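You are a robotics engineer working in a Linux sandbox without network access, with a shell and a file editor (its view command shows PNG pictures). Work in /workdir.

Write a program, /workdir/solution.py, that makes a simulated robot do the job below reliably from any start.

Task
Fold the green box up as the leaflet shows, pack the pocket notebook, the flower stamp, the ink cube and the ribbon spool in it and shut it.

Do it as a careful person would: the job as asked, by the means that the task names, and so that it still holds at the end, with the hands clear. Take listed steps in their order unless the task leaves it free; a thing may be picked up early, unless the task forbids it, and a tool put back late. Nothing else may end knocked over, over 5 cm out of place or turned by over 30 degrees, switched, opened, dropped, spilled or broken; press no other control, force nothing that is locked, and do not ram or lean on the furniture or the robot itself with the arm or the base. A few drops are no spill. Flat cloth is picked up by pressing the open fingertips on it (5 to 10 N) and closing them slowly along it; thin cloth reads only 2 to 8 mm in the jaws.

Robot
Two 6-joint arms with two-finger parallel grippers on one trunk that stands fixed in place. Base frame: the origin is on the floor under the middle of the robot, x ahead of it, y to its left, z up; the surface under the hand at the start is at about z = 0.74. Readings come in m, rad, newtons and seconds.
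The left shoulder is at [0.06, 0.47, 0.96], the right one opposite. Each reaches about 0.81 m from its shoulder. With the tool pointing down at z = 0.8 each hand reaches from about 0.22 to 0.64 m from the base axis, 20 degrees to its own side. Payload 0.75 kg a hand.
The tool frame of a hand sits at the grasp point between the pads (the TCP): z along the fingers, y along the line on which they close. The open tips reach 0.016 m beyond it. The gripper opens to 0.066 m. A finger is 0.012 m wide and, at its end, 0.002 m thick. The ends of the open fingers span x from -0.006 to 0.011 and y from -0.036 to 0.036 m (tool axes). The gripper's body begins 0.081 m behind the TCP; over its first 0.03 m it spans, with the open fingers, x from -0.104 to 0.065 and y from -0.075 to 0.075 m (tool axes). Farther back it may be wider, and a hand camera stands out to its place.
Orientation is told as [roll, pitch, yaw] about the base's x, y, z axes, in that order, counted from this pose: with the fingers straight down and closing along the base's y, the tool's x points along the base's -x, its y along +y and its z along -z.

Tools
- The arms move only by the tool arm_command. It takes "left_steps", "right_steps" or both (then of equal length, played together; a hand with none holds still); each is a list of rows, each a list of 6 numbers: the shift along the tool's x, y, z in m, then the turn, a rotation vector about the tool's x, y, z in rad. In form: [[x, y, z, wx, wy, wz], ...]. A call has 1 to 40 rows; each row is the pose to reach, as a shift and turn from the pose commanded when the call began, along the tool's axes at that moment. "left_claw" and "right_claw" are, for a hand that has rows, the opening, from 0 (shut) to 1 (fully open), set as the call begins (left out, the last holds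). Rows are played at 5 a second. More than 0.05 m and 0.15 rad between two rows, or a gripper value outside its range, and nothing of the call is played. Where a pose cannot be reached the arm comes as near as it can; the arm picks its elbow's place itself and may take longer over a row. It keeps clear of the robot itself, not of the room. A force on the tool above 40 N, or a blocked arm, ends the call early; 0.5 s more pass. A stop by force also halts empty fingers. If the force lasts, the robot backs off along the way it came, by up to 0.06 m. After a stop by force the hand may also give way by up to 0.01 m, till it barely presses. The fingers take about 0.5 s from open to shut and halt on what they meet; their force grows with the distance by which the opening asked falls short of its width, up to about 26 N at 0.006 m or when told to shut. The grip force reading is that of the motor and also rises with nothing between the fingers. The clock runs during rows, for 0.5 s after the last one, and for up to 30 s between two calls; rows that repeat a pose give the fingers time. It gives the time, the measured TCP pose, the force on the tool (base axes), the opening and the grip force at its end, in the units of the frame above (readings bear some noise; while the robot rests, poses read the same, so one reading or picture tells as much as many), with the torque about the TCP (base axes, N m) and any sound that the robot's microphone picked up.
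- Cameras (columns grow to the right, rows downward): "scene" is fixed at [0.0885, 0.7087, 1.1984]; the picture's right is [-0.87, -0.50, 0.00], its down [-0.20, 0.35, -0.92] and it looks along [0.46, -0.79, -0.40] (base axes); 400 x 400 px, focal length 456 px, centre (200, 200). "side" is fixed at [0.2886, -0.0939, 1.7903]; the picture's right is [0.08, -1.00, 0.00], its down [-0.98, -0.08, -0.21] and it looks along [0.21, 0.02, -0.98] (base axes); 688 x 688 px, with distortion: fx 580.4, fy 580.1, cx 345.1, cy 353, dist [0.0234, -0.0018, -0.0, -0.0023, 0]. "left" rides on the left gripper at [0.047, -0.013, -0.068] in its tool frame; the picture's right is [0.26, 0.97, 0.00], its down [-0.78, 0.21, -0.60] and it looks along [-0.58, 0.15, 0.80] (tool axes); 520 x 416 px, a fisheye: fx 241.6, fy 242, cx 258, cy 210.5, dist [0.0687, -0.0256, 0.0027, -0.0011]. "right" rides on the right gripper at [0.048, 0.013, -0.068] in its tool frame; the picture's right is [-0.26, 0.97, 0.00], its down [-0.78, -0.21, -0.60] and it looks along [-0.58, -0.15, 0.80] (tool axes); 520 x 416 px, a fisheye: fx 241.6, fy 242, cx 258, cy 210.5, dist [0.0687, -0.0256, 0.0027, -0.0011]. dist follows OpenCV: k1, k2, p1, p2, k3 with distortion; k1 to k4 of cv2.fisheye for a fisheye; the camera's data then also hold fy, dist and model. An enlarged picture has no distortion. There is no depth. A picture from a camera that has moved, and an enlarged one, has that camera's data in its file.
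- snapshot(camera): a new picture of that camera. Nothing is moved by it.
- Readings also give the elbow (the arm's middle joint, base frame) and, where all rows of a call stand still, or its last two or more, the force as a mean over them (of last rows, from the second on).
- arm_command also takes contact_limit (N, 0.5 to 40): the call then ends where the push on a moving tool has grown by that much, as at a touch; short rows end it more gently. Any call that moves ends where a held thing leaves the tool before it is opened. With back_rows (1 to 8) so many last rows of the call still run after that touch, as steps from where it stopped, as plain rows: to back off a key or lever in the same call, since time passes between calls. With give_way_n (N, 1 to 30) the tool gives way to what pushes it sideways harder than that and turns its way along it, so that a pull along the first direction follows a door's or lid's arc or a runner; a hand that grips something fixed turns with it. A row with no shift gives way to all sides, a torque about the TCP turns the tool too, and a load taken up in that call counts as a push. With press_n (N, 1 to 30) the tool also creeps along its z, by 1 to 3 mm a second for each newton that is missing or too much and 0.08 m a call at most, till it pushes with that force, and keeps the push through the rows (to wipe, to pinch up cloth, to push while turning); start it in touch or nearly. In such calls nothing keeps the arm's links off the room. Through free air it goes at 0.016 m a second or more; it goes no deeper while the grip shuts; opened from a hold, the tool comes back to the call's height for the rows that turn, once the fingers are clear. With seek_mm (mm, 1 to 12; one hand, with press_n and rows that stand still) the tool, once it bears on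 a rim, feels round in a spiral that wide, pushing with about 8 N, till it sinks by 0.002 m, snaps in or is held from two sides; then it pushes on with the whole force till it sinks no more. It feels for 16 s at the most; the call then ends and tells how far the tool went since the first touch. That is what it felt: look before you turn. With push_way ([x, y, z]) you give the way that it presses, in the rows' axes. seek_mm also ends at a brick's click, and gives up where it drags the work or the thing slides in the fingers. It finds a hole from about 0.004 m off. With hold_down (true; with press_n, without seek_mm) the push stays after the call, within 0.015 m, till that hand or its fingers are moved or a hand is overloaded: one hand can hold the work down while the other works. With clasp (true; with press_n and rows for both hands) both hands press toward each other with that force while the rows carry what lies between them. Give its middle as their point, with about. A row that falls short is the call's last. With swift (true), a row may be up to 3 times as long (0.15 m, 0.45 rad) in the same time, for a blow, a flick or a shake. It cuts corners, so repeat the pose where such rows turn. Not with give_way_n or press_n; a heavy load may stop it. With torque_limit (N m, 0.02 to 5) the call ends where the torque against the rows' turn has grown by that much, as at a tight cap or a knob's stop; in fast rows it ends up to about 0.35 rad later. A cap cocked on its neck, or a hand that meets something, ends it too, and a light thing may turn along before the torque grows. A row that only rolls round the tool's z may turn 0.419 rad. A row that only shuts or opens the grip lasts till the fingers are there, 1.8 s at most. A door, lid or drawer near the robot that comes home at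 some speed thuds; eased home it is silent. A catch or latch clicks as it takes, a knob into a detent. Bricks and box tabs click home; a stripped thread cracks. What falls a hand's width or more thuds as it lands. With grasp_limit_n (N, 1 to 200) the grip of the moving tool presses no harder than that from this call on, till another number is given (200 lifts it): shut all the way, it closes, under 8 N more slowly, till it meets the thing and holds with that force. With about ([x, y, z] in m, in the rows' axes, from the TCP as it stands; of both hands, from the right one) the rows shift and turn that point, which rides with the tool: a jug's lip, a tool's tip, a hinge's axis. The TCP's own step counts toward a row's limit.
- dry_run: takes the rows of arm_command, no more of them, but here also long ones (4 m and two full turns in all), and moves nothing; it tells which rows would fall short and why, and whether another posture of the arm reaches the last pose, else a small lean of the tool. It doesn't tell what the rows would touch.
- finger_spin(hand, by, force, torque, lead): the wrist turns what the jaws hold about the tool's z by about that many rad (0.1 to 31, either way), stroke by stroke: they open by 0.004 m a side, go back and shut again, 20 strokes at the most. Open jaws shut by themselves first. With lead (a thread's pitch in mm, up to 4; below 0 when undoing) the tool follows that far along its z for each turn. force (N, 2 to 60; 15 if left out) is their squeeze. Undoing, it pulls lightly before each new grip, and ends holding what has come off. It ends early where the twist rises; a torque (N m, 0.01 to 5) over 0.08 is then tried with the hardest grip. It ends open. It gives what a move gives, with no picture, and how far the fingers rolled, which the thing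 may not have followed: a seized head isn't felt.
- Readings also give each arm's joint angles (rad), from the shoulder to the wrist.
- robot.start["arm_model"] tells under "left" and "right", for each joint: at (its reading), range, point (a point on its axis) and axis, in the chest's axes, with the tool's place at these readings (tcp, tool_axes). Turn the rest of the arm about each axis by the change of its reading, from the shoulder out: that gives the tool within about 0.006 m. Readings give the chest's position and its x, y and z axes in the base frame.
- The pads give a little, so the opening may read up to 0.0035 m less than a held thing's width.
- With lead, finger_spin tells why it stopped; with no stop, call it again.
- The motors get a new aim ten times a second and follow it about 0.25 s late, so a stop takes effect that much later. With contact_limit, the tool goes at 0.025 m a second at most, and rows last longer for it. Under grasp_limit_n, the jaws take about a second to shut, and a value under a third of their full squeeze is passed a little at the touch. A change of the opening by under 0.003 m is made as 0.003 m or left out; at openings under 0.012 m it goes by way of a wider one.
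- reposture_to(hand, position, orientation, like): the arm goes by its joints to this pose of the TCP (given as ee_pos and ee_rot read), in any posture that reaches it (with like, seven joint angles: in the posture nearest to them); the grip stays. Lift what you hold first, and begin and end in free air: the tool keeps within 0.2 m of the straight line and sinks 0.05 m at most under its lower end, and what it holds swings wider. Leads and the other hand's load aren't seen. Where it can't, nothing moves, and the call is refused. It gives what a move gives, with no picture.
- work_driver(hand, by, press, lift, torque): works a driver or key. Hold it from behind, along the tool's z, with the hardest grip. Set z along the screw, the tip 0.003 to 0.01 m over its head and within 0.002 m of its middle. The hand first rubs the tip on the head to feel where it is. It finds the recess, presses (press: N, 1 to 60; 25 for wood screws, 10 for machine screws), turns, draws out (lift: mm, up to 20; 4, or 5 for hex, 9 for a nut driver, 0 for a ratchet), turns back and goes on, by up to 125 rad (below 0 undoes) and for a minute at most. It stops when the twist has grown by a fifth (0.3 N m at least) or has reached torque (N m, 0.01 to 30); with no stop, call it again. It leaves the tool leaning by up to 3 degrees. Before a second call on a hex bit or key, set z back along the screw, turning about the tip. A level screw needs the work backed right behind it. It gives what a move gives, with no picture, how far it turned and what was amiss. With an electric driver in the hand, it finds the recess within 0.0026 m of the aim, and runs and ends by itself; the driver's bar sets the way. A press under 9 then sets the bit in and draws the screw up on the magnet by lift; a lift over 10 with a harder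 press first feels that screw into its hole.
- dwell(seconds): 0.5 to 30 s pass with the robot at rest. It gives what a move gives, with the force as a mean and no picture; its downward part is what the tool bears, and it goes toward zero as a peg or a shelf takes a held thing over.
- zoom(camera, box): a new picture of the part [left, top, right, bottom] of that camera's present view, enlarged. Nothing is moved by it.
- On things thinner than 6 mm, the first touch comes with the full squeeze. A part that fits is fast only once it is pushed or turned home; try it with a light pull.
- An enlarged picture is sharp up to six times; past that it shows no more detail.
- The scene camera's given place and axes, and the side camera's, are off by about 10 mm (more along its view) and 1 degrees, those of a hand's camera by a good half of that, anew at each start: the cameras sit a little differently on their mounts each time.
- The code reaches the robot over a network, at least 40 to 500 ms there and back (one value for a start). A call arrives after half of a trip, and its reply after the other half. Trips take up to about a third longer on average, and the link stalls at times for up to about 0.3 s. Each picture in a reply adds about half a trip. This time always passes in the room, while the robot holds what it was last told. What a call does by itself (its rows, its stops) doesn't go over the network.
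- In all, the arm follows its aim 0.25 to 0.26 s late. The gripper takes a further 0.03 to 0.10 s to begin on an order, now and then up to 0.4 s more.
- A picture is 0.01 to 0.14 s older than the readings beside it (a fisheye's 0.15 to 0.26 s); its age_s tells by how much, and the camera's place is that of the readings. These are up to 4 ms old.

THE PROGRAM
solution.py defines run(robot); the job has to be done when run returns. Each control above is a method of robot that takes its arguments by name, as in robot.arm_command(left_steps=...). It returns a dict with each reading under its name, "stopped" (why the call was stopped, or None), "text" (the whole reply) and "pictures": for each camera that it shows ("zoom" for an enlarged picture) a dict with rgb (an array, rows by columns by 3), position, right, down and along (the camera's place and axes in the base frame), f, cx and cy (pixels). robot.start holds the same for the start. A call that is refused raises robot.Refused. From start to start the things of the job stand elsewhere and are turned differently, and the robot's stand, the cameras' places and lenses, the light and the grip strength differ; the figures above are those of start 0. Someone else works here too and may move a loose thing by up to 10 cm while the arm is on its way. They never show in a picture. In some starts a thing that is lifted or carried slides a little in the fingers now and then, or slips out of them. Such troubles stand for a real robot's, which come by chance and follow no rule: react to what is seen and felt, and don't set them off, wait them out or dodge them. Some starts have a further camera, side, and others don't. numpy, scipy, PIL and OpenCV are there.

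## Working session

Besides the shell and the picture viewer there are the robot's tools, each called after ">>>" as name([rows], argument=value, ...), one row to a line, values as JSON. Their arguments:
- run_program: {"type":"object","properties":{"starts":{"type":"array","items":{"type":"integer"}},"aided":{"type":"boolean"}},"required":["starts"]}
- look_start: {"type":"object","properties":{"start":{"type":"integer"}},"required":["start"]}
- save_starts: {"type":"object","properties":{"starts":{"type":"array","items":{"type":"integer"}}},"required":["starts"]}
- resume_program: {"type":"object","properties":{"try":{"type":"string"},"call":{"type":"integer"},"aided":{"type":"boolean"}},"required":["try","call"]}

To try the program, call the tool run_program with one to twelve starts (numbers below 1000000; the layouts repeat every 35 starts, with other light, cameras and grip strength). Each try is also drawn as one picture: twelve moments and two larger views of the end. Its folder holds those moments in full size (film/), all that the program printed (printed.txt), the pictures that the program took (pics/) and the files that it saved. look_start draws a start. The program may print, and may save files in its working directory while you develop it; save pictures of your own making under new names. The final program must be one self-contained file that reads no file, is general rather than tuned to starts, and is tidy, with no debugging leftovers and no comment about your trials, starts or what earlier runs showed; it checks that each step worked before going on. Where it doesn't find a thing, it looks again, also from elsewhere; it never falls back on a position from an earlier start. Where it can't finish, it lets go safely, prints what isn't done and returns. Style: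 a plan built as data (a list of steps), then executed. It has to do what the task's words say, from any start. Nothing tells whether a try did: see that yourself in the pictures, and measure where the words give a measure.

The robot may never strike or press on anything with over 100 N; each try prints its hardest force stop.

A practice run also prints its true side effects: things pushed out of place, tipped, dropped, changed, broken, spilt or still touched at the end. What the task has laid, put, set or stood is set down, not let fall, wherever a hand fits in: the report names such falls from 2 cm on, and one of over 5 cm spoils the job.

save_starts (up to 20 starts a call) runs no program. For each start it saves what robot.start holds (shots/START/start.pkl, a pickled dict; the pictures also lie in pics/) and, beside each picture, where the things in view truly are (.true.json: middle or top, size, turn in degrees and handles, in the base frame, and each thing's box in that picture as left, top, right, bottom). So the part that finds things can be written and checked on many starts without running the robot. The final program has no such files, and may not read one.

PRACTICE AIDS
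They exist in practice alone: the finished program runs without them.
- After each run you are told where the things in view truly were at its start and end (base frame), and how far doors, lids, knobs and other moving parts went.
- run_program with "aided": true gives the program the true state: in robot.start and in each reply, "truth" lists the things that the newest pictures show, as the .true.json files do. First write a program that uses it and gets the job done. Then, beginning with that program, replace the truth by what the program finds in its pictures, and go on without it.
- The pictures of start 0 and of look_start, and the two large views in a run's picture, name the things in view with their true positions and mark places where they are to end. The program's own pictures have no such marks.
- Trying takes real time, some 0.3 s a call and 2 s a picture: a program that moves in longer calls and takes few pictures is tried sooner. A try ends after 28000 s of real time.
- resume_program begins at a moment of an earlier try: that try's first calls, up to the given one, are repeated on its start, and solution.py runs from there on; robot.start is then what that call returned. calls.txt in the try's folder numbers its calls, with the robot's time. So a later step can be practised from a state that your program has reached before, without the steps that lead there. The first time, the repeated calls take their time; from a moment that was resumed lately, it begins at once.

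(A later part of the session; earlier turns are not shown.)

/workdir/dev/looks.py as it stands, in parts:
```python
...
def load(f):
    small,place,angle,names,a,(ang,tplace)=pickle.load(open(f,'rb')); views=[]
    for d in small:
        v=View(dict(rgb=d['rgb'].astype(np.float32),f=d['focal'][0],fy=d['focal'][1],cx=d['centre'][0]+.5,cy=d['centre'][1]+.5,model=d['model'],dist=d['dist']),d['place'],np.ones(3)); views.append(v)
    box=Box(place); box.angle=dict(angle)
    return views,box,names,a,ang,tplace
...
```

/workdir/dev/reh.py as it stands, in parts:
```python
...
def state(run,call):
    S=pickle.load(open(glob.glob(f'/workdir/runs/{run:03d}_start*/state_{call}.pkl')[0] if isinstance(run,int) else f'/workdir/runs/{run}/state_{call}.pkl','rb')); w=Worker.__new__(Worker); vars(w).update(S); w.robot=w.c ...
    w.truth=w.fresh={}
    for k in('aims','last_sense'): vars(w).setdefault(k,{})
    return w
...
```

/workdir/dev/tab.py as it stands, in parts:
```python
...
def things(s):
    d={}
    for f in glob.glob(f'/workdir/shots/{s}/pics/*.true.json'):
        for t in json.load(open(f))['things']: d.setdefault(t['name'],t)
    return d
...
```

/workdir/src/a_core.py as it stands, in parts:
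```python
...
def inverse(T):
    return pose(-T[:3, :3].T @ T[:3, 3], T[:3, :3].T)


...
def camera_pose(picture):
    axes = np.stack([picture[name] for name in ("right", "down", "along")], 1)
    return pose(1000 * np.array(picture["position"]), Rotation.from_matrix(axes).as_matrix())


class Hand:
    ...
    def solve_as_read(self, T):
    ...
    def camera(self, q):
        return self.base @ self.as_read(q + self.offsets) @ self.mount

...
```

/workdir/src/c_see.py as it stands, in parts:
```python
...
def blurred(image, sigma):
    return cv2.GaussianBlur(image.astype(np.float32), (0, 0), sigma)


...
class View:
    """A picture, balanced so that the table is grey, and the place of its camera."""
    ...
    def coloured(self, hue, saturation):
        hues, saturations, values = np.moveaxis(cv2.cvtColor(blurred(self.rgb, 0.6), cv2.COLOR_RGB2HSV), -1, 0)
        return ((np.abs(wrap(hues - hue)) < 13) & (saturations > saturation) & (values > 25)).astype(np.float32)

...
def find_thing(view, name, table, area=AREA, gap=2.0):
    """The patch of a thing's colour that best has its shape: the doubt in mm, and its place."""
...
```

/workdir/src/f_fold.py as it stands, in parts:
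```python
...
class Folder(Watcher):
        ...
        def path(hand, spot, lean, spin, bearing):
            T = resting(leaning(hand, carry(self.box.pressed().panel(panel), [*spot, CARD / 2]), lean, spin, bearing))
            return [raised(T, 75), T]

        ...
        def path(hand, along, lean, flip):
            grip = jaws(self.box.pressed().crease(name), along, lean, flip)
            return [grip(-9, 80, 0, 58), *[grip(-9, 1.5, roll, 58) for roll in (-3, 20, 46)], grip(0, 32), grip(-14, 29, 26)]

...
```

```bash
cd /workdir; cat src/e_watch.py; cat dev/h.py; cat dev/reh.py
```

```text
# ---------------------------------------------------------------- looking

CHAINS = ({"back wall": range(0, 91, 15), "lid": (0, 15, 35, 55, 72, 90)},
          {"front wall": (0, 25, 50, 70, 90), "wall top": (0, 40, 77), "inner wall": (0, 30, 60, 80, 103)})


def gaze(hand, target, distance, lean, bearing=0, spin=0):
    """The pose from which the hand's camera has the target in the part of its picture that the fingers leave free."""
    sight = hand.mount[:3, 3] - TIP + distance * np.array([-sin(10), 0, cos(10)])
    return leaning(hand, target, lean, spin, bearing) @ pose(-sight)


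def spread_out(choices, start, count):
    """So many postures that differ as much as they can, in a short round from start."""
    postures = np.array([choice.postures[0] for choice in choices])
    chosen = [postures[0]]
    while len(chosen) < min(count, len(postures)):
        gaps = np.linalg.norm((postures[:, None] - chosen) * [3, 3, 2, 1, 1.5, 0.5], axis=-1)
        chosen.append(postures[gaps.min(1).argmax()])
    while chosen:
        start = chosen.pop(int(np.abs(np.array(chosen) - start).max(1).argmin()))
        yield start


class Watcher(Planner):
    """Finds out with the cameras where everything is."""

    def __init__(self, robot):
        super().__init__(robot)
        self.cameras = robot.start["pictures"]
        self.white, self.corrections, self.calibrated = {}, {}, False

    def correction(self, camera):
        """What leads from a camera's given pose to its true one."""
        if camera in self.corrections:
            return self.corrections[camera]
        hand = getattr(self, camera)
        return hand.camera(hand.read) @ inverse(hand.reading @ hand.given_mount)

    def picture(self, camera, points=None):
        """A new picture, enlarged on the points if there are any."""
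        if points is None:
            return self.call("snapshot", camera=camera)["pictures"][camera]
        whole = self.cameras[camera]
        if camera in self.corrections:
            place = self.corrections[camera] @ camera_pose(whole)
        else:
            place = getattr(self, camera).camera(getattr(self, camera).read)
        size = np.array(whole["rgb"].shape[1::-1])
        spots = np.clip(View(whole, place, np.ones(3)).project(points), 0, size)
        half = size / 2 * np.clip((np.ptp(spots, axis=0) / size).max() + 0.06, 0.25, 1)
        middle = np.clip((spots.min(0) + spots.max(0)) / 2, half, size - half)
        box = np.r_[middle - half, middle + half].round().astype(int).tolist()
        return self.call("zoom", camera=camera, box=box)["pictures"]["zoom"]

    def view(self, camera, points=None, picture=None):
        picture = picture or self.picture(camera, points)
        if self.white.get(camera) is None:
            self.white[camera] = table_colour(picture)
        white = np.array([1.13, 1.04, 0.83]) if self.white[camera] is None else self.white[camera]
        return View(picture, self.correction(camera) @ camera_pose(picture), white)

    def hand_view(self, hand):
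        """A view from a hand, with the posture that its picture tells."""
        picture = self.picture(hand.name)
        return hand, hand.solve_as_read(camera_pose(picture) @ inverse(hand.given_mount)), self.view(hand.name, None, picture)

    def visit(self, hand, q):
        self.travel(hand, q, OPEN)
        self.wait(0.5)

    def lookout(self, hand, target, lean=25, distance=280):
        """Takes a hand to where its camera has a good view of the target."""
        def path(hand, far, slant, bearing):
            return [gaze(hand, target, far, slant, bearing)]

        boxes = [self.box, self.box.folded({"back wall": 85, "lid": 5})][:1 + (self.box.angle["back wall"] > 20)]
        way = self.choices([hand], path, OPEN, None,
                           lambda far, slant, bearing: (far - distance) / 300 + abs(slant - lean) / 80 + abs(bearing) / 150,
                           boxes, room=45, far=distance + np.array([0, 50, 110]), slant=(0, 12, 25, 38, 50),
                           bearing=(-50, -25, 0, 25, 50))[0]
        self.visit(hand, way.postures[0])

    def find_blank(self, views):
        """Takes that guess at the blank's place whose edges the views bear out best."""
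        guesses = [search([view], *blank_pattern(), shift(400, 0, TABLE + CARD / 2), (220, 380), 180, 10.0, 6.0)[0]
                   for view in views]
        counts = [sum(place_on_blank(copy.copy(view), Box(guess), 110, 12)[1] for view in views) for guess in guesses]
        if max(counts) < 220:
            raise Trouble("the flat box is not in view")
        self.box = Box(guesses[np.argmax(counts)])

    def calibrate(self, shots):
        """Fits the arms to pictures of the flat blank; returns those that agree."""
        fingers = [see_fingers(hand, [view for owner, _, view in shots if owner is hand]) for hand in self.hands]
        for reach, swing in ((110, 12), (20, 0)):
            sightings, used = [], []
            for hand, q, view in shots:
                view.place = hand.camera(q)
                information, count = place_on_blank(view, self.box, reach, swing)
                if count > 60:
                    sightings.append((hand, q, inverse(self.box.place) @ view.place, whitening(information, (0.3, 0.001))))
                    used.append((hand, q, view))
            off = fit_arms(self.hands, self.box, sightings, fingers)
        for hand, q, view in shots:
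            view.place = hand.camera(q)
        return [shot for shot, miss in zip(used, off) if miss < 2.5]

    def place_fixed_cameras(self):
        """Corrects the fixed cameras by the flat blank; those that show too little of it are left out."""
        corners, views = carry(self.box.place, blank_pattern(40)[0]), []
        for camera in list(self.corrections):
            view = self.view(camera, corners)
            given = view.place
            _, count = place_on_blank(view, self.box, 110, 12)
            if count > 110:
                self.corrections[camera] = view.place @ inverse(given) @ self.corrections[camera]
                views.append(self.view(camera))
            else:
                del self.corrections[camera]
        return views

    def survey(self):
        """Finds the blank, the leaflet and the table, and learns how the arms and cameras truly lie."""
        self.calibrated, self.box = False, None
        self.corrections = {name: np.eye(4) for name in self.cameras if name not in ("left", "right")}
        for hand in self.hands:
            self.anchor(hand)
        for hand in self.hands:
            hand.offsets, hand.base, hand.mount = np.zeros(6), np.eye(4), hand.given_mount
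            self.park(hand)
        fixed = [self.view(camera) for camera in self.corrections]
        for hand in self.hands:
            self.visit(hand, hand.solve(gaze(hand, np.array([390, -60 * hand.sign, TABLE]), 440, 10)))
        shots = [self.hand_view(hand) for hand in self.hands]
        self.find_blank(fixed + [view for *_, view in shots])
        self.calibrate(shots)
        for view in fixed:
            place_on_blank(view, self.box, 110, 12)
        self.leaflet = find_leaflet(fixed + [view for *_, view in shots])
        if self.leaflet is None:
            raise Trouble("the leaflet is not in view")

        def path(hand, along, far, lean, bearing, spin):
            target = carry(self.box.place, [0, along, 0])
            return [gaze(hand, np.maximum(target, [300, -1e3, 0]), far, lean, bearing, spin)]

        for hand in self.hands:
            self.park(self.other(hand))
            ways = self.choices([hand], path, OPEN, None, room=70, along=(0, 130), far=(250, 330), lean=(0, 20, 40),
                                bearing=(-75, 0, 75), spin=range(0, 360, 45))
            for q in spread_out([way for way in ways if way.score > 0.8] or ways[:20], hand.goal, 9):
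                self.visit(hand, q)
                shots.append(self.hand_view(hand))
        self.park()
        shots = self.calibrate(shots)
        if min(sum(owner is hand for owner, _, _ in shots) for hand in self.hands) < 7:
            raise Trouble("the pictures of the flat box do not agree")
        views = self.place_fixed_cameras() + [view for *_, view in shots]
        self.leaflet, self.table = find_leaflet(views) or self.leaflet, find_table(views)
        self.note_things(views, THINGS)
        self.calibrated = True

    def note_things(self, views, names, area=AREA, gap=2.5, slack=0):
        """Takes each thing's place from its best view, if it has moved by more than slack; returns those not seen."""
        missing = []
        for name in names:
            doubt, place = min((find_thing(view, name, self.table, area, gap) for view in views), key=lambda found: found[0])
            if doubt > 4.5:
                missing.append(name)
            elif name not in self.things or np.linalg.norm((place - self.things[name])[:2, 3]) > slack:
                self.things[name] = place if THINGS[name].corners <= 4 else pose(place[:3, 3], self.box.place[:3, :3])
        return missing

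    def seek(self, names):
        """Looks for things from one place after another till all are seen."""
        names = self.note_things([self.view(camera) for camera in self.corrections], names)
        spots = [self.things[name][:3, 3] for name in names if name in self.things] + [self.box.place[:3, 3]]
        for spot in spots + [np.array([x, y, TABLE]) for y in (330, -330, 0) for x in (360, 560)]:
            if not names:
                return
            hand = self.left if spot[1] > 0 else self.right
            self.park(self.other(hand))
            self.lookout(hand, spot, 5, 320)
            names = self.note_things([self.view(hand.name)], names)
        if names:
            raise Trouble(f"the {names[0]} is nowhere to be seen")

    def box_views(self, hands):
        corners = np.concatenate([carry(self.box.panel(name), OUTLINE[name]) for name in PANELS])
        return [self.view(hand.name) for hand in hands] + [self.view(camera, corners) for camera in self.corrections]

    def look(self, names=(), hands=None):
        """Sees where the box is and how the named creases stand; the hands first go where they see them well."""
        hands = self.hands if hands is None else hands
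        names = list(names)
        target = np.mean([carry(self.box.crease(name), [0, 0, 0]) for name in names or ["base"]], 0)
        for hand in sorted(hands, key=lambda hand: hand.at(hand.goal)[2, 3]):
            self.lookout(hand, 0.6 * target + 0.4 * carry(self.box.place, [0, 205 * any("lid" in n for n in names), 20]))
        views = self.box_views(hands)
        self.read_box(views, names)
        self.note_things(views, list(self.things), slack=9)

    def read_box(self, views, names, reach=130):
        """Fits the box to the views; where it fits badly, also with the front and the lid in any other state."""
        box = self.box.folded({})
        fitting, expected, unexplained = explain(views, box, names, reach)
        if unexplained or fitting < 0.55 * expected:
            other = self.box.folded({})
            fit = explain(views, other, [name for name in CREASED if name in names + FRONT_WALLS + LID], 130, CHAINS)
            if fit[0] - 0.3 * fit[1] > 1.1 * (fitting - 0.3 * expected) + 20:
                box, (fitting, expected, _) = other, fit
        if fitting < 0.35 * expected + 20:
            raise Trouble("the box does not look as it should")
        self.assume(box.place)
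        self.box = box

    def check_box(self, hand):
        """Makes sure, from where the hand is, that the box has not been moved."""
        views, box = self.box_views([hand]), self.box.folded({})
        fitting, expected = sum(fit_box(views, box, {}, (2, 1.2, 0.7)).values())
        if fitting < 0.4 * expected - 10 or not box.near(self.box.place, 5, 0.04):
            box = self.box.folded({})
            explain(views, box, [], 130)
        if not box.near(self.box.place, 5, 0.04):
            raise Trouble("the box has been moved")
import pickle,sys,os,traceback,time,glob,json
for _f in sorted(glob.glob('/workdir/src/[a-z]_*.py')): exec(compile(open(_f).read(),os.path.basename(_f),'exec'))
np.set_printoptions(precision=1,suppress=True,linewidth=200)
def short(n): return n if n=='lid' else ''.join(w[0] for w in n.split())
def fmt(x):
    if isinstance(x,Choice): return f'{x.hand.name[0]} {x.score:.2f} '+','.join(f'{k[:2]}={v}' for k,v in x.options.items())
    if isinstance(x,float): return f'{x:.1f}'
    return str(x)
def pl(T): return f'({T[0,3]:.0f},{T[1,3]:.0f},{heading(T):.1f})'
def truth_box(truth,box):
    ang={k.replace('green box ',''):t['now'] for k,t in truth.items() if 'now' in t}; b=truth.get('green box',{}); A=[];W=[]
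    tb=box.folded(ang); tb.place=np.eye(4)
    if b: A.append([0,0,0.]); W.append(b['centre'])
    for n in ang:
        p=PANELS[n].parent
        while p in ang: p=PANELS[p].parent
        if p=='base' and 'ear' not in n and 'wing' not in n: A.append(tb.crease(n)[:3,3]); W.append(truth['green box '+n]['pivot'])
    place=None
    if len(A)>2:
        A=np.array(A)[:,:2]; W=np.array(W)[:,:2]*1e3; a=A-A.mean(0); w=W-W.mean(0); yaw=np.arctan2((a[:,0]*w[:,1]-a[:,1]*w[:,0]).sum(),(a*w).sum())
        place=pose(np.r_[W.mean(0)-about(2,yaw)[:2,:2]@A.mean(0),741.4],about(2,yaw))
    return ang,place
def find_state(robot,resume):
    """resume: (run,call) or a list of such; the one whose readings match robot.start"""
    best=[]
    for run,call in ([resume] if isinstance(resume,tuple) else resume):
        for f in glob.glob(f'/workdir/runs/{run:03d}_start*/state_{call}.pkl'):
            S=pickle.load(open(f,'rb')); best.append((sum(np.abs(h.reading-tool_reading(robot.start,h.name)).sum() for h in S['hands']),f))
    return min(best)[1]
def steps_for(w): return [SURVEY]+plan(*('right','left')[::w.box.side() if w.box else 1])
PLAN=[SURVEY]+plan('right','left')
class Dev(Worker):
    n=0; gauge=np.eye(4); cap=3600
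    def __init__(s,robot,resume=None):
        s.t0=time.time()
        if resume:
            f=find_state(robot,resume); print('resumed',f)
            vars(s).update(pickle.load(open(f,'rb'))); s.robot=robot; s.t0=time.time()
            for k in('aims','last_sense'): vars(s).setdefault(k,{})
            s.cameras=pickle.load(open(os.path.dirname(f)+'/cams.pkl','rb')); pickle.dump(s.cameras,open('cams.pkl','wb'))
            return
        super().__init__(robot); s.n=0; s.truth={}; s.fresh={}; s.clock=0; s.pics=0
        pickle.dump(s.cameras,open('cams.pkl','wb'))
    def keep(s):
        pickle.dump({k:v for k,v in vars(s).items() if k not in('robot','cameras')},open(f'state_{s.n}.pkl','wb'))
    def call(s,control,**k):
        if s.clock>s.cap: raise RuntimeError('time cap')
        s.n+=1; r=super().call(control,**k); s.clock=r.get('clock',s.clock)
        if control in('zoom','snapshot'): s.pics+=1
        else: s.fresh={}
        for t in (r.get('truth') or []): s.truth[t['name']]=t; s.fresh[t['name']]=t
        if control not in('zoom','snapshot') and s.box is not None:
            fr=sys._getframe(1); st=[]
            while fr and len(st)<2:
                if fr.f_code.co_name not in('send','play','move','move_both','stay','wait','ease','call') and not fr.f_code.co_filename.endswith('h.py') or fr.f_code.co_filename=='e_watch.py': st.append(f'{fr.f_code.co_name}:{fr.f_lineno}')
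                fr=fr.f_back
            B=inverse(s.box.place); o=f'{s.n} {s.clock:.0f}s {"<".join(st)}'
            for h in s.hands:
                T=B@h.at(); G=B@h.at(h.goal)
                if T[2,3]<200: o+=f' | {h.name[0]}{"*" if h.name+"_steps" in k else ""} {np.round(T[:3,3])} m{np.round(T[:3,3]-G[:3,3])} F{np.round(B[:3,:3]@h.force)} w{h.width:.0f} g{h.squeeze:.0f}'
            open('trace.txt','a').write(re.sub(r' +',' ',o.replace('. ',' ').replace('.]',']').replace('-0 ','0 ').replace('-0]','0]')).replace('[ ','[')+'\n')
        STD=('clock','chest','head pan','stops so far')+tuple(h+k for h in ('left','right') for k in ('_ee_','_force','_wrist','_width','_gripper','_joint','_elbow',' joints allow'))
        ex=[l for l in r['text'].split('\n') if not l.startswith(STD) and 'mean force' not in l]
        if ex and control not in('zoom','snapshot'): print('  TEXT',s.n,' '.join(ex).replace('; the commanded pose is now the measured one','')[:150])
        return r
    def choose(s,c):
        print('  way',s.n,fmt(c[0])); return super().choose(c)
    def stamp(s): return f'[{s.n} p{s.pics} {s.clock:.0f}s real {time.time()-s.t0:.0f} cpu {time.process_time():.0f}]'
    def report(s,tag,names=()):
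        ang,place=truth_box(s.fresh,s.box); e=''
        if place is not None and tag=='survey': s.gauge=s.box.place@inverse(place)
        if place is not None: d=apart(s.gauge@place,s.box.place); e=f'err({d[0]:.1f},{d[1]:.1f},{np.degrees(d[5]):.1f})'
        print(' ',tag,s.n,pl(s.box.place),e,' '.join(f'{short(k)}={v:.0f}'+(f'/{ang[k]:.0f}' if k in ang else '') for k,v in s.box.angle.items() if k in names or abs(v-ang.get(k,v))>2.5))
    def read_box(s,views,names,*a):
        small=[{k:(v if k!='rgb' else (v*1.).astype(np.float16)) for k,v in vars(w).items() if k in('place','model','dist','focal','centre','rgb')} for w in views]
        pickle.dump((small,s.box.place,s.box.angle,list(names),a,truth_box(s.fresh,s.box)),open(f'look_{s.n}.pkl','wb'))
        try: super().read_box(views,names,*a)
        finally: s.report('look',names)
    def note_things(s,views,names,*a,**k):
        m=super().note_things(views,names,*a,**k); o=[]
        for n in names:
            if n in m: o.append(short(n)+' missing'); continue
            t=s.fresh.get(n) or s.truth.get(n); T=inverse(s.gauge)@s.things[n]
            o.append(short(n)+pl(T)+(f' err({T[0,3]-1e3*t["centre"][0]:.1f},{T[1,3]-1e3*t["centre"][1]:.1f},{wrap(heading(T)-t["yaw"],THINGS[n].period):.0f})' if t else ''))
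        if len(views)==1: print('  things',s.n,' '.join(o))
        return m
    def where(s,hand,T=None,tag=''):
        T=s.box.place if T is None else T; print(f'  {tag} {hand.name[0]} tip',(inverse(T)@hand.at())[:3,3],'miss',s.miss(hand),'F',hand.force,f'w {hand.width:.1f} g {hand.squeeze}')
    probe=None
    def play(s,postures,*a,**k):
        try: super().play(postures,*a,**k)
        finally:
            if s.probe: s.peek(postures)
    def peek(s,hands):
        s.picture('side' if 'side' in s.corrections else 'scene',np.concatenate([carry(s.box.panel(n),OUTLINE[n]) for n in s.probe])); s.pics-=1
        ang,place=truth_box(s.fresh,s.box); C=s.box.crease(s.probe[0]); o=f'   {s.n} '+(pl(s.gauge@place) if place is not None else '')+' '+' '.join(f'{short(k)}={ang[k]:.0f}' for k in s.probe if k in ang)
        for h in hands:
            T=inverse(C)@h.at(); G=inverse(C)@h.at(h.goal); o+=f' {h.name[0]} {np.round(T[:3,3])} miss{np.round(T[:3,3]-G[:3,3])} F{np.round(C[:3,:3].T@h.force)} w{h.width:.0f} g{h.squeeze:.0f}'
        print(o.replace('. ',' ').replace('.]',']').replace('  ',' '))
    def survey(s):
        super().survey(); s.fresh=s.truth; s.report('survey'); print('  table',s.table.min(0),'leaflet',pl(s.leaflet.frame),list(s.corrections),{short(k):pl(v) for k,v in s.things.items()})
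    def perform(s,step):
        s.step=[x[:3] for x in steps_for(s)].index(step[:3]); s.keep(); print(f'#{s.step}',step.title,s.stamp(),flush=True); return super().perform(step)
    def slide(s,goal): print('  slide',pl(goal)); super().slide(goal)
    def put_aside(s,name): print('  aside',name); super().put_aside(name)
def whole(first=None,last=None):
    def go(b):
        k=getattr(b,'step',0) if first is None else first
        if k==0:
            if b.carry_out([SURVEY]): print('GAVE UP survey'); return
            k=1
        P=steps_for(b)
        if last is None:
            left=b.carry_out(P[k:]); print('GAVE UP '+left[0].title if left else 'ALL DONE'); return
        for st in P[k:last]:
            if not b.perform(st): print('GAVE UP',st.title); break
        b.step+=1; b.let_go()
    return go
def trial(fn,resume=None,quiet=False):
    def run(robot):
        out=sys.stdout
        if quiet: sys.stdout=open('log.txt','w',buffering=1)
        b=Dev(robot,resume)
        try: fn(b)
        except Exception: traceback.print_exc(limit=-4,file=sys.stdout)
        b.keep(); print('end',b.stamp()); sys.stdout=out
    return run
def adopt(b):
    for h in b.hands:
        h.take(b.robot.start); h.reset(h.read,h.bearing(h.read))
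import sys; sys.path.insert(0,'/workdir/dev')
from h import *
import h as H
def state(run,call):
    S=pickle.load(open(glob.glob(f'/workdir/runs/{run:03d}_start*/state_{call}.pkl')[0] if isinstance(run,int) else f'/workdir/runs/{run}/state_{call}.pkl','rb')); w=Worker.__new__(Worker); vars(w).update(S); w.robot=w.cameras=None
    w.truth=w.fresh={}
    for k in('aims','last_sense'): vars(w).setdefault(k,{})
    return w
def base_state():
    w=state(78,78)
    for hand in w.hands: hand.offsets*=0; hand.base=np.eye(4)
    return w
class Loud(Rehearsal):
    def choose(s,c): s.log.append(fmt(c[0])); return super().choose(c)
    def rate(s,a,args):
        s.log=[]
        try: getattr(s,a)(*args)
        except Trouble as t: s.worst=-1.; s.log.append(str(t))
        return s
if __name__=='__main__':
    w=state(sys.argv[1] if '_' in sys.argv[1] else int(sys.argv[1]),int(sys.argv[2]))
    for st in steps_for(w)[int(sys.argv[3]):int(sys.argv[4]) if len(sys.argv)>4 else None]:
        t=time.time(); r=Loud(w).rate(st.action,st.arguments); print(f'{st.title}: {r.worst:.2f} {time.time()-t:.1f}s',r.log)
        w.box,w.things=r.box,r.things
```

```bash
cd /workdir; cat src/a_core.py
```

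```text
"""Folds the mailer box as its leaflet shows, packs the four things and shuts the lid.

Lengths are in mm and angles in degrees, except joint angles (rad) and what goes to the robot.
"""
import copy
import itertools
import re
from collections import namedtuple
from contextlib import suppress

import cv2
import numpy as np
from numpy.lib.stride_tricks import sliding_window_view
from scipy.linalg import block_diag
from scipy.ndimage import gaussian_filter1d, map_coordinates
from scipy.spatial.transform import Rotation


class Trouble(Exception):
    """A step did not do what it should."""


# ---------------------------------------------------------------- geometry

X, Y, Z = np.eye(3)


def sin(angle):
    return np.sin(np.radians(angle))


def cos(angle):
    return np.cos(np.radians(angle))


def unit(v):
    return v / (np.linalg.norm(v, axis=-1, keepdims=True) + 1e-12)


def pose(place, axes=np.eye(3)):
    T = np.zeros(np.shape(place)[:-1] + (4, 4))
    T[..., :3, :3], T[..., :3, 3], T[..., 3, 3] = axes, place, 1
    return T


def shift(x, y, z):
    return pose(np.array([x, y, z], float))


def about(axis, rad):
    """Rotation matrices about the x, y or z axis (0, 1, 2)."""
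    i, j = (axis + 1) % 3, (axis + 2) % 3
    R = np.zeros(np.shape(rad) + (3, 3))
    R[..., axis, axis] = 1
    R[..., i, i] = R[..., j, j] = np.cos(rad)
    R[..., j, i] = np.sin(rad)
    R[..., i, j] = -R[..., j, i]
    return R


def turn(axis, angle):
    return pose(np.zeros(3), about(axis, np.radians(angle)))


def nudge(x):
    """The pose of a shift and a rotation vector."""
    return pose(x[:3], Rotation.from_rotvec(x[3:]).as_matrix())


def apart(A, B):
    """The shift and rotation vector that lead from A to B, in A's axes."""
    D = inverse(A) @ B
    return np.r_[D[:3, 3], Rotation.from_matrix(D[:3, :3]).as_rotvec()]


def inverse(T):
    return pose(-T[:3, :3].T @ T[:3, 3], T[:3, :3].T)


def carry(T, points):
    return np.asarray(points, float) @ T[:3, :3].T + T[:3, 3]


def raised(T, height):
    return shift(0, 0, height) @ T


def heading(T):
    return np.degrees(np.arctan2(T[1, 0], T[0, 0]))


def wrap(angle, period=360):
    return (angle + period / 2) % period - period / 2


def parts(A, B, step, swing):
    d = apart(A, B)
    return max(1, int(np.ceil(max(np.linalg.norm(d[:3]) / step, np.degrees(np.linalg.norm(d[3:])) / swing))))


def line(A, B, count):
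    d = apart(A, B)
    return [A @ nudge(d * (i + 1) / count) for i in range(count)]


# ---------------------------------------------------------------- arms

DOWN = np.diag([-1.0, 1, -1, 1])
TIP = np.array([3.5, 0, 16])
OPEN = 66.0
UPPER, BEND, FOREARM, WRIST = np.hypot(60, 300), np.arctan2(60, 300), 300.0, 199.7
LOW = np.array([-3.054, -1.815, 0.035, -3.054, -1.8326, -3.054])
HIGH = np.array([3.054, 1.2217, 3.1067, 3.054, 2.199, 3.054])
LINK_MASS = np.array([0.79, 0.32, 0.41, 0.12, 0.6])
SOFT = np.array([8, 4, 4, 23, 9, 20]) * 1e-3
SAG = np.array([0, 2.7, 1.3, 23, 9, 20]) * 1e-3
STICK = np.array([1.2, 1.0, 7, 2.7, 3.3, 2.2]) * 1e-3
STICK_LOADED = np.array([0, 1.7, 0, 0, 0, 0]) * 1e-3
FINGER_BALLS = np.array([(0, 2, -5, 5), (-1, 6, -21, 10), (-3, 10, -38, 16), (-3, 14, -58, 22), (-3, 15, -82, 24)])
BODY_BALLS = np.array([(9, y, -110, 27) for y in (-58, -30, 0, 30, 58)]
                      + [(-3, 0, -134, 36), (-3, 0, -176, 32), (-3, 0, -216, 42), (-88, 0, -108, 33),
                         (-58, 0, -126, 26), (57, 13, -92, 18), (39, 13, -104, 14)])
FINGERS = 2 * len(FINGER_BALLS)


def tool_reading(reply, name):
    axes = Rotation.from_euler("xyz", reply[name + "_ee_rot"]).as_matrix()
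    return pose(1000 * np.array(reply[name + "_ee_pos"]), axes) @ DOWN


def camera_pose(picture):
    axes = np.stack([picture[name] for name in ("right", "down", "along")], 1)
    return pose(1000 * np.array(picture["position"]), Rotation.from_matrix(axes).as_matrix())


class Hand:
    """One arm. Its poses are those of the point between the fingertips' ends."""

    def __init__(self, name, reply):
        self.name = name
        self.sign = 1 if name == "right" else -1
        self.shoulder = np.array([60.0, -470 * self.sign, 960])
        self.offsets, self.base, self.tip = np.zeros(6), np.eye(4), pose(TIP)
        self.load = None
        self.take(reply)
        self.mount = self.given_mount = inverse(self.reading) @ camera_pose(reply["pictures"][name])
        self.reset(self.read, self.reading)

    def take(self, reply):
        self.reading = tool_reading(reply, self.name)
        self.read = self.solve_as_read(self.reading)
        self.width = 1000 * reply[self.name + "_width"]
        self.squeeze = reply[self.name + "_gripper_force"]
        self.force = np.array(reply[self.name + "_force"])

    def reset(self, goal, sent):
        self.goal, self.sent = goal, sent
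        self.way, self.trim, self.push = np.zeros(6), np.zeros(6), np.zeros(3)

    def links(self, q):
        swing = about(2, self.sign * q[..., 0])
        fore = swing @ about(1, q[..., 1] + q[..., 2])
        roll = fore @ about(2, self.sign * q[..., 3])
        tool = roll @ about(1, q[..., 4]) @ about(2, self.sign * q[..., 5])
        elbow = self.shoulder + UPPER * (swing @ about(1, q[..., 1] + BEND))[..., 2]
        return swing, fore, roll, tool, elbow, elbow + FOREARM * fore[..., 2]

    def as_read(self, q):
        *_, tool, _, wrist = self.links(q)
        return pose(wrist + WRIST * tool[..., 2], tool)

    def solve_as_read(self, T):
        d = T[..., :3, 3] - WRIST * T[..., :3, 2] - self.shoulder
        c = np.clip(((d * d).sum(-1) - UPPER ** 2 - FOREARM ** 2) / (2 * UPPER * FOREARM), -1, 1)
        elbow, swing = np.arccos(c), np.arctan2(d[..., 1], d[..., 0])
        up = (np.arctan2(np.hypot(d[..., 0], d[..., 1]), d[..., 2])
              - np.arctan2(FOREARM * np.sin(elbow), UPPER + FOREARM * c))
        M = np.swapaxes(about(2, swing) @ about(1, up + elbow), -1, -2) @ T[..., :3, :3]
        return np.stack([self.sign * swing, up - BEND, elbow + BEND,
                         self.sign * np.arctan2(M[..., 1, 2], M[..., 0, 2]), np.arccos(np.clip(M[..., 2, 2], -1, 1)),
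                         self.sign * np.arctan2(M[..., 2, 1], -M[..., 2, 0])], -1)

    def at(self, q=None):
        return self.base @ self.as_read((self.read if q is None else q) + self.offsets) @ self.tip

    def camera(self, q):
        return self.base @ self.as_read(q + self.offsets) @ self.mount

    def solve(self, T):
        return self.solve_as_read(inverse(self.base) @ T @ inverse(self.tip)) - self.offsets

    @staticmethod
    def margin(q):
        """How far the postures along a path keep from limits, a stretched elbow and a straight wrist."""
        room = np.minimum(np.minimum(q - LOW, HIGH - q).min(-1), np.minimum(q[..., 4] - 0.2, 0.7 * (q[..., 2] - 0.5)))
        jumps = np.abs(np.diff(q, axis=-2)).max(axis=(-1, -2), initial=0) > 2.5
        return np.where(jumps, -1, room.min(-1))

    def mechanics(self, q):
        """The joint torques of the arm's weight (N m) and the fingertip's motion per joint (m/rad)."""
        swing, fore, roll, tool, elbow, wrist = self.links(q)
        axes = np.array([self.sign * Z, swing[:, 1], swing[:, 1], self.sign * fore[:, 2], roll[:, 1],
                         self.sign * tool[:, 2]])
        pivots = np.array([self.shoulder, self.shoulder, elbow, wrist, wrist, wrist])
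        masses = np.array([0.32 * self.shoulder + 0.68 * elbow, 0.65 * elbow + 0.35 * wrist,
                           0.15 * elbow + 0.85 * wrist, wrist + tool @ [0, 0, 46], wrist + tool @ [-25, 0, 100]])
        levers = (np.cross(masses - pivots[:, None], -Z) * axes[:, None]).sum(-1) / 1000
        weight = (9.81 * LINK_MASS * levers * (np.arange(1, 6) >= np.arange(6)[:, None])).sum(1)
        return weight, np.cross(axes, wrist + (WRIST + TIP[2]) * tool[:, 2] - pivots) / 1000

    def give(self, along):
        """By how many mm the fingertips give way to each newton along a direction."""
        return 1000 * SOFT @ (self.mechanics(self.goal)[1] @ along) ** 2

    def bearing(self, q):
        """The command under which the arm's weight leaves it at q."""
        return self.as_read(q - SAG * self.mechanics(q)[0])

    def aim(self, q, push):
        """The command that brings the soft joints to q, against weight and friction, pushing with push."""
        weight, motion = self.mechanics(q)
        self.way, self.goal = np.clip(self.way + (q - self.goal) / 0.003, -1, 1), q
        friction = (STICK + STICK_LOADED * np.abs(weight - motion @ push)) * self.way
        return self.as_read(q - SAG * weight + friction + self.trim + SOFT * (motion @ push))

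    def balls(self, q, width):
        """Spheres that enclose the fingers, the gripper and the forearm: centres and radii."""
        own = np.concatenate([FINGER_BALLS * [1, side, 1, 1] + [0, side * width / 2, 0, 0] for side in (-1, 1)]
                             + [BODY_BALLS * [1, self.sign, 1, 1]])
        T = self.at(q)
        *_, elbow, wrist = self.links(q + self.offsets)
        share = np.linspace(0.17, 1, 6)[:, None]
        centres = [own[:, :3] @ np.swapaxes(T[..., :3, :3], -1, -2) + T[..., None, :3, 3],
                   wrist[..., None, :] * (1 - share) + elbow[..., None, :] * share]
        return np.concatenate(centres, -2), np.r_[own[:, 3], [45] * 6]


class Rig:
    """Moves the two arms."""

    def __init__(self, robot):
        self.robot, self.clicks = robot, 0
        self.hands = self.left, self.right = [Hand(name, robot.start) for name in ("left", "right")]

    def other(self, hand):
        return self.left if hand is self.right else self.right

    def call(self, control, **arguments):
        try:
            reply = getattr(self.robot, control)(**arguments)
        except self.robot.Refused as refusal:
            raise Trouble(f"{control} was refused: {refusal}")
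        self.clicks += sum(row.count("click") for row in reply["text"].splitlines() if row.startswith("heard"))
        if "left_ee_pos" in reply:
            for hand in self.hands:
                hand.take(reply)
        return reply

    def wait(self, seconds):
        self.call("dwell", seconds=seconds)

    def anchor(self, hand, q=None):
        """Gives the arm an absolute command, from which later rows are counted."""
        q = hand.goal if q is None else q
        T = hand.bearing(q)
        self.call("reposture_to", hand=hand.name, position=(T[:3, 3] / 1000).tolist(),
                  orientation=Rotation.from_matrix((T @ DOWN)[:3, :3]).as_euler("xyz").tolist())
        hand.reset(q, T)

    def play(self, postures, pushes=None, widths=None, **options):
        """Plays equally long lists of postures; a new push sets in over the first three."""
        first = {hand: hand.push for hand in postures}
        for hand, push in (pushes or {}).items():
            hand.push = np.array(push, float)
        for hand, width in (widths or {}).items():
            options[hand.name + "_claw"] = float(np.clip(width / OPEN, 0, 1))
        count = len(next(iter(postures.values())))
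        shares = np.minimum(1, np.arange(1, count + 1) / min(count, 3))
        rows = [{hand: hand.aim(postures[hand][i], first[hand] + share * (hand.push - first[hand])) for hand in postures}
                for i, share in enumerate(shares)]
        for _ in range(count + 4):
            rows = self.send(self.subdivide(rows), options)
            if not rows:
                return
        raise Trouble("the arm keeps stopping")

    @staticmethod
    def subdivide(rows):
        fine = [{hand: hand.sent for hand in rows[0]}]
        for row in rows:
            pieces = max(parts(fine[-1][hand], T, 48, 8.4) for hand, T in row.items())
            fine += [dict(zip(row, poses)) for poses in zip(*[line(fine[-1][hand], T, pieces) for hand, T in row.items()])]
        return fine[1:]

    def send(self, rows, options):
        """Plays as many rows as one call takes and returns those still to play."""
        steps = {hand.name + "_steps": [(apart(hand.sent, row[hand]) / [1e3, 1e3, 1e3, 1, 1, 1]).tolist()
                                        for row in rows[:40]] for hand in rows[0]}
        reply = self.call("arm_command", **steps, **options)
        stopped = reply["stopped"] or "out of reach" in reply["text"] and "fell short of its goal"
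        if not stopped:
            for hand, T in rows[:40][-1].items():
                hand.sent = T
            return rows[40:]
        held, row = {hand: hand.sent for hand in self.hands}, re.search(r"row (\d+)", stopped)
        for hand in self.hands:
            hand.sent = hand.bearing(hand.read)
        if row and "left the tool" in stopped and not any(hand.load for hand in self.hands):
            return [{**held, **poses} for poses in rows[min(int(row[1]), len(rows)) - 1:]]
        for hand in self.hands:
            hand.reset(hand.read, hand.sent)
        raise Trouble("the arm " + re.split(r";| \(the", stopped)[0])

    def move_both(self, paths, pushes=None, widths=None, step=12, swing=4, hold=0, **options):
        """Takes each hand along straight lines through its poses, at step mm and swing degrees a row."""
        postures = {hand: [] for hand in paths}
        last = {hand: hand.at(hand.goal) for hand in paths}
        for poses in zip(*paths.values()):
            count = max(parts(last[hand], T, step, swing) for hand, T in zip(paths, poses))
            for hand, T in zip(paths, poses):
                postures[hand] += list(hand.solve(np.array(line(last[hand], T, count))))
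                last[hand] = T
        for hand in paths:
            postures[hand] += postures[hand][-1:] * hold
            if hand.margin(np.array([hand.goal] + postures[hand])[1:]) < -0.06:
                raise Trouble(f"the {hand.name} arm cannot follow its path")
        self.play(postures, pushes, widths, **options)

    def move(self, hand, *poses, push=None, width=None, **options):
        self.move_both({hand: poses}, None if push is None else {hand: push},
                       None if width is None else {hand: width}, **options)

    def stay(self, hand, rows, **options):
        self.move(hand, hand.at(hand.goal), hold=rows - 1, **options)

    def keep_still(self, hand):
        """Takes away the lead against friction, under which a waiting arm would creep on."""
        hand.way, hand.trim = np.zeros(6), np.zeros(6)
        self.stay(hand, 1)

    @staticmethod
    def gripping(hand, low, high):
        return low < hand.width < high

    @staticmethod
    def miss(hand):
        """The way from the fingertips to their goal."""
        return (hand.at(hand.goal) - hand.at())[:3, 3]

    @staticmethod
    def correct(hand):
        """Learns from the readings how much the next commands must lead."""
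        miss = hand.goal - hand.read
        hand.way = np.where(np.abs(miss) > 0.002, np.sign(miss), hand.way)
        hand.trim = np.clip(hand.trim + 0.7 * miss * (np.abs(miss) > 0.001), -2 * SOFT - 0.03, 2 * SOFT + 0.03)

    def settle(self, hand, tries=3, within=1.2):
        for _ in range(tries):
            if np.linalg.norm(self.miss(hand)) < within:
                break
            self.correct(hand)
            self.stay(hand, 2)

    def ease(self, hand, *poses, **options):
        """A move that takes all push off the hand."""
        hand.trim = np.zeros(6)
        self.move(hand, *poses, push=np.zeros(3), **options)
```

```bash
cd /workdir; ls runs/117_start63/*.pkl | tr '\n' ' '; echo; tail -40 runs/117_start63/log.txt; ls runs/117_start63/pics | tail -30 | tr '\n' ' '; cat runs/117_start63/pics/1047_left.json
```

```text
runs/117_start63/cams.pkl runs/117_start63/look_1012.pkl runs/117_start63/look_1050.pkl runs/117_start63/look_1088.pkl runs/117_start63/look_112.pkl runs/117_start63/look_1126.pkl runs/117_start63/look_1164.pkl runs/117_start63/look_134.pkl runs/117_start63/look_153.pkl runs/117_start63/look_192.pkl runs/117_start63/look_214.pkl runs/117_start63/look_234.pkl runs/117_start63/look_269.pkl runs/117_start63/look_303.pkl runs/117_start63/look_336.pkl runs/117_start63/look_374.pkl runs/117_start63/look_411.pkl runs/117_start63/look_435.pkl runs/117_start63/look_445.pkl runs/117_start63/look_481.pkl runs/117_start63/look_543.pkl runs/117_start63/look_570.pkl runs/117_start63/look_599.pkl runs/117_start63/look_621.pkl runs/117_start63/look_641.pkl runs/117_start63/look_677.pkl runs/117_start63/look_698.pkl runs/117_start63/look_713.pkl runs/117_start63/look_732.pkl runs/117_start63/look_765.pkl runs/117_start63/look_789.pkl runs/117_start63/look_809.pkl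 runs/117_start63/look_843.pkl runs/117_start63/look_872.pkl runs/117_start63/look_892.pkl runs/117_start63/look_923.pkl runs/117_start63/look_953.pkl runs/117_start63/look_976.pkl runs/117_start63/state_0.pkl runs/117_start63/state_112.pkl runs/117_start63/state_1174.pkl runs/117_start63/state_153.pkl runs/117_start63/state_192.pkl runs/117_start63/state_234.pkl runs/117_start63/state_269.pkl runs/117_start63/state_303.pkl runs/117_start63/state_336.pkl runs/117_start63/state_374.pkl runs/117_start63/state_411.pkl runs/117_start63/state_445.pkl runs/117_start63/state_481.pkl runs/117_start63/state_543.pkl runs/117_start63/state_570.pkl runs/117_start63/state_599.pkl runs/117_start63/state_641.pkl runs/117_start63/state_677.pkl runs/117_start63/state_732.pkl runs/117_start63/state_765.pkl runs/117_start63/state_809.pkl runs/117_start63/state_82.pkl runs/117_start63/state_843.pkl runs/117_start63/state_872.pkl runs/117_start63/state_923.pkl runs/117_start63/state_953.pkl 
  way 1021 l 0.55 go=0,si=90,le=25,fl=1
  things 1024 fs missing
  way 1026 l 0.56 go=0,si=270,le=25,fl=1
  things 1029 fs missing
  way 1031 l 0.56 go=0,si=270,le=25,fl=1
  things 1034 fs missing
While trying to pack the flower stamp: the flower stamp keeps moving.
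  look 1050 (410,38,-12.7) err(0.6,-0.0,0.0) wt=89/82 iw=91/98
  way 1052 l 0.56 go=0,si=180,le=25,fl=1
  things 1057 fs missing
  way 1059 l 0.56 go=0,si=180,le=25,fl=1
  things 1062 fs missing
  way 1064 l 0.56 go=0,si=180,le=25,fl=1
  things 1067 fs missing
  way 1069 l 0.56 go=0,si=0,le=25,fl=1
  things 1072 fs missing
While trying to pack the flower stamp: the flower stamp keeps moving.
  look 1088 (411,39,-12.6) err(0.9,0.2,0.1) wt=89/82 iw=91/98
  way 1090 l 0.56 go=0,si=90,le=25,fl=1
  things 1095 fs missing
  way 1097 l 0.56 go=0,si=270,le=25,fl=1
  things 1100 fs missing
  way 1102 l 0.56 go=0,si=270,le=25,fl=1
  things 1105 fs missing
  way 1107 l 0.56 go=0,si=270,le=25,fl=1
  things 1110 fs missing
While trying to pack the flower stamp: the flower stamp keeps moving.
  look 1126 (410,38,-12.6) err(0.7,-0.0,0.1) wt=89/82 iw=91/98
  way 1128 l 0.56 go=0,si=0,le=25,fl=1
  things 1133 fs missing
  way 1135 l 0.56 go=0,si=0,le=25,fl=1
  things 1138 fs missing
  way 1140 l 0.56 go=0,si=90,le=25,fl=1
  things 1143 fs missing
  way 1145 l 0.56 go=0,si=270,le=25,fl=1
  things 1148 fs missing
While trying to pack the flower stamp: the flower stamp keeps moving.
  look 1164 (410,39,-12.6) err(0.6,0.3,0.1) wt=89/82 iw=91/98
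GAVE UP pack the flower stamp
end [1174 p318 2231s real 2075 cpu 287]
942_zoom.json 942_zoom.png 953_left.json 953_left.png 954_right.json 954_right.png 955_zoom.json 955_zoom.png 956_zoom.json 956_zoom.png 961_left.json 961_left.png 970_left.json 970_left.png 971_zoom.json 971_zoom.png 972_zoom.json 972_zoom.png 979_left.json 979_left.png 984_left.json 984_left.png 985_right.json 985_right.png 986_zoom.json 986_zoom.png 987_zoom.json 987_zoom.png 992_right.json 992_right.png {"position": [0.3357, 0.2811, 0.8907], "right": [0.4622, -0.8816, -0.0953], "down": [-0.3495, -0.28, 0.8941], "along": [-0.8149, -0.38, -0.4375], "f": 241.6, "cx": 258.0, "cy": 210.5, "fy": 242.0, "dist": [0.0687, -0.0256, 0.0027, -0.0011], "model": "fisheye", "age_s": 0.191}
```

```bash
cd /workdir; cat > /tmp/t5.py <<'E'
import sys; sys.path.insert(0,'/workdir/dev')
from reh import *
w=state('117_start63',953)
j=json.load(open('runs/117_start63/pics/1047_left.json')); j['rgb']=cv2.imread('runs/117_start63/pics/1047_left.png')[...,::-1].copy()
h=w.left
q=h.solve_as_read(camera_pose(j)@inverse(h.given_mount))
v=View(j,h.camera(q),w.white['left'])
print(w.white, w.things['flower stamp'][:3,3], w.table.min(0))
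name='flower stamp'; k=THINGS[name]
hsv=cv2.cvtColor(blurred(v.rgb,0.6),cv2.COLOR_RGB2HSV)
known=w.things[name]; area=[(known[i,3]-170,known[i,3]+170) for i in (0,1)]
print(find_thing(v,name,w.table,area,1.0))
m=v.coloured(k.hue,k.saturation)
im=np.concatenate([np.clip(v.rgb,0,255).astype(np.uint8),np.dstack([m*255]*3).astype(np.uint8),np.dstack([np.clip(hsv[...,1]*500,0,255)]*3).astype(np.uint8)],1)
cv2.imwrite('dev/m.png',im[...,::-1])
E
python3 /tmp/t5.py
```

```text
{'scene': array([1.1, 1. , 0.9], dtype=float32), 'side': array([1.1, 1. , 0.9], dtype=float32), 'left': array([1.1, 1. , 0.9], dtype=float32), 'right': array([1.1, 1. , 0.9], dtype=float32)} [228.3 239.6 740. ] [ 155. -730.]
(np.float64(74.68593200506325), array([[  1. ,  -0.3,   0. , 188.9],
       [  0.3,   1. ,   0. , 281.6],
       [  0. ,   0. ,   1. , 740. ],
       [  0. ,   0. ,   0. ,   1. ]]))
```

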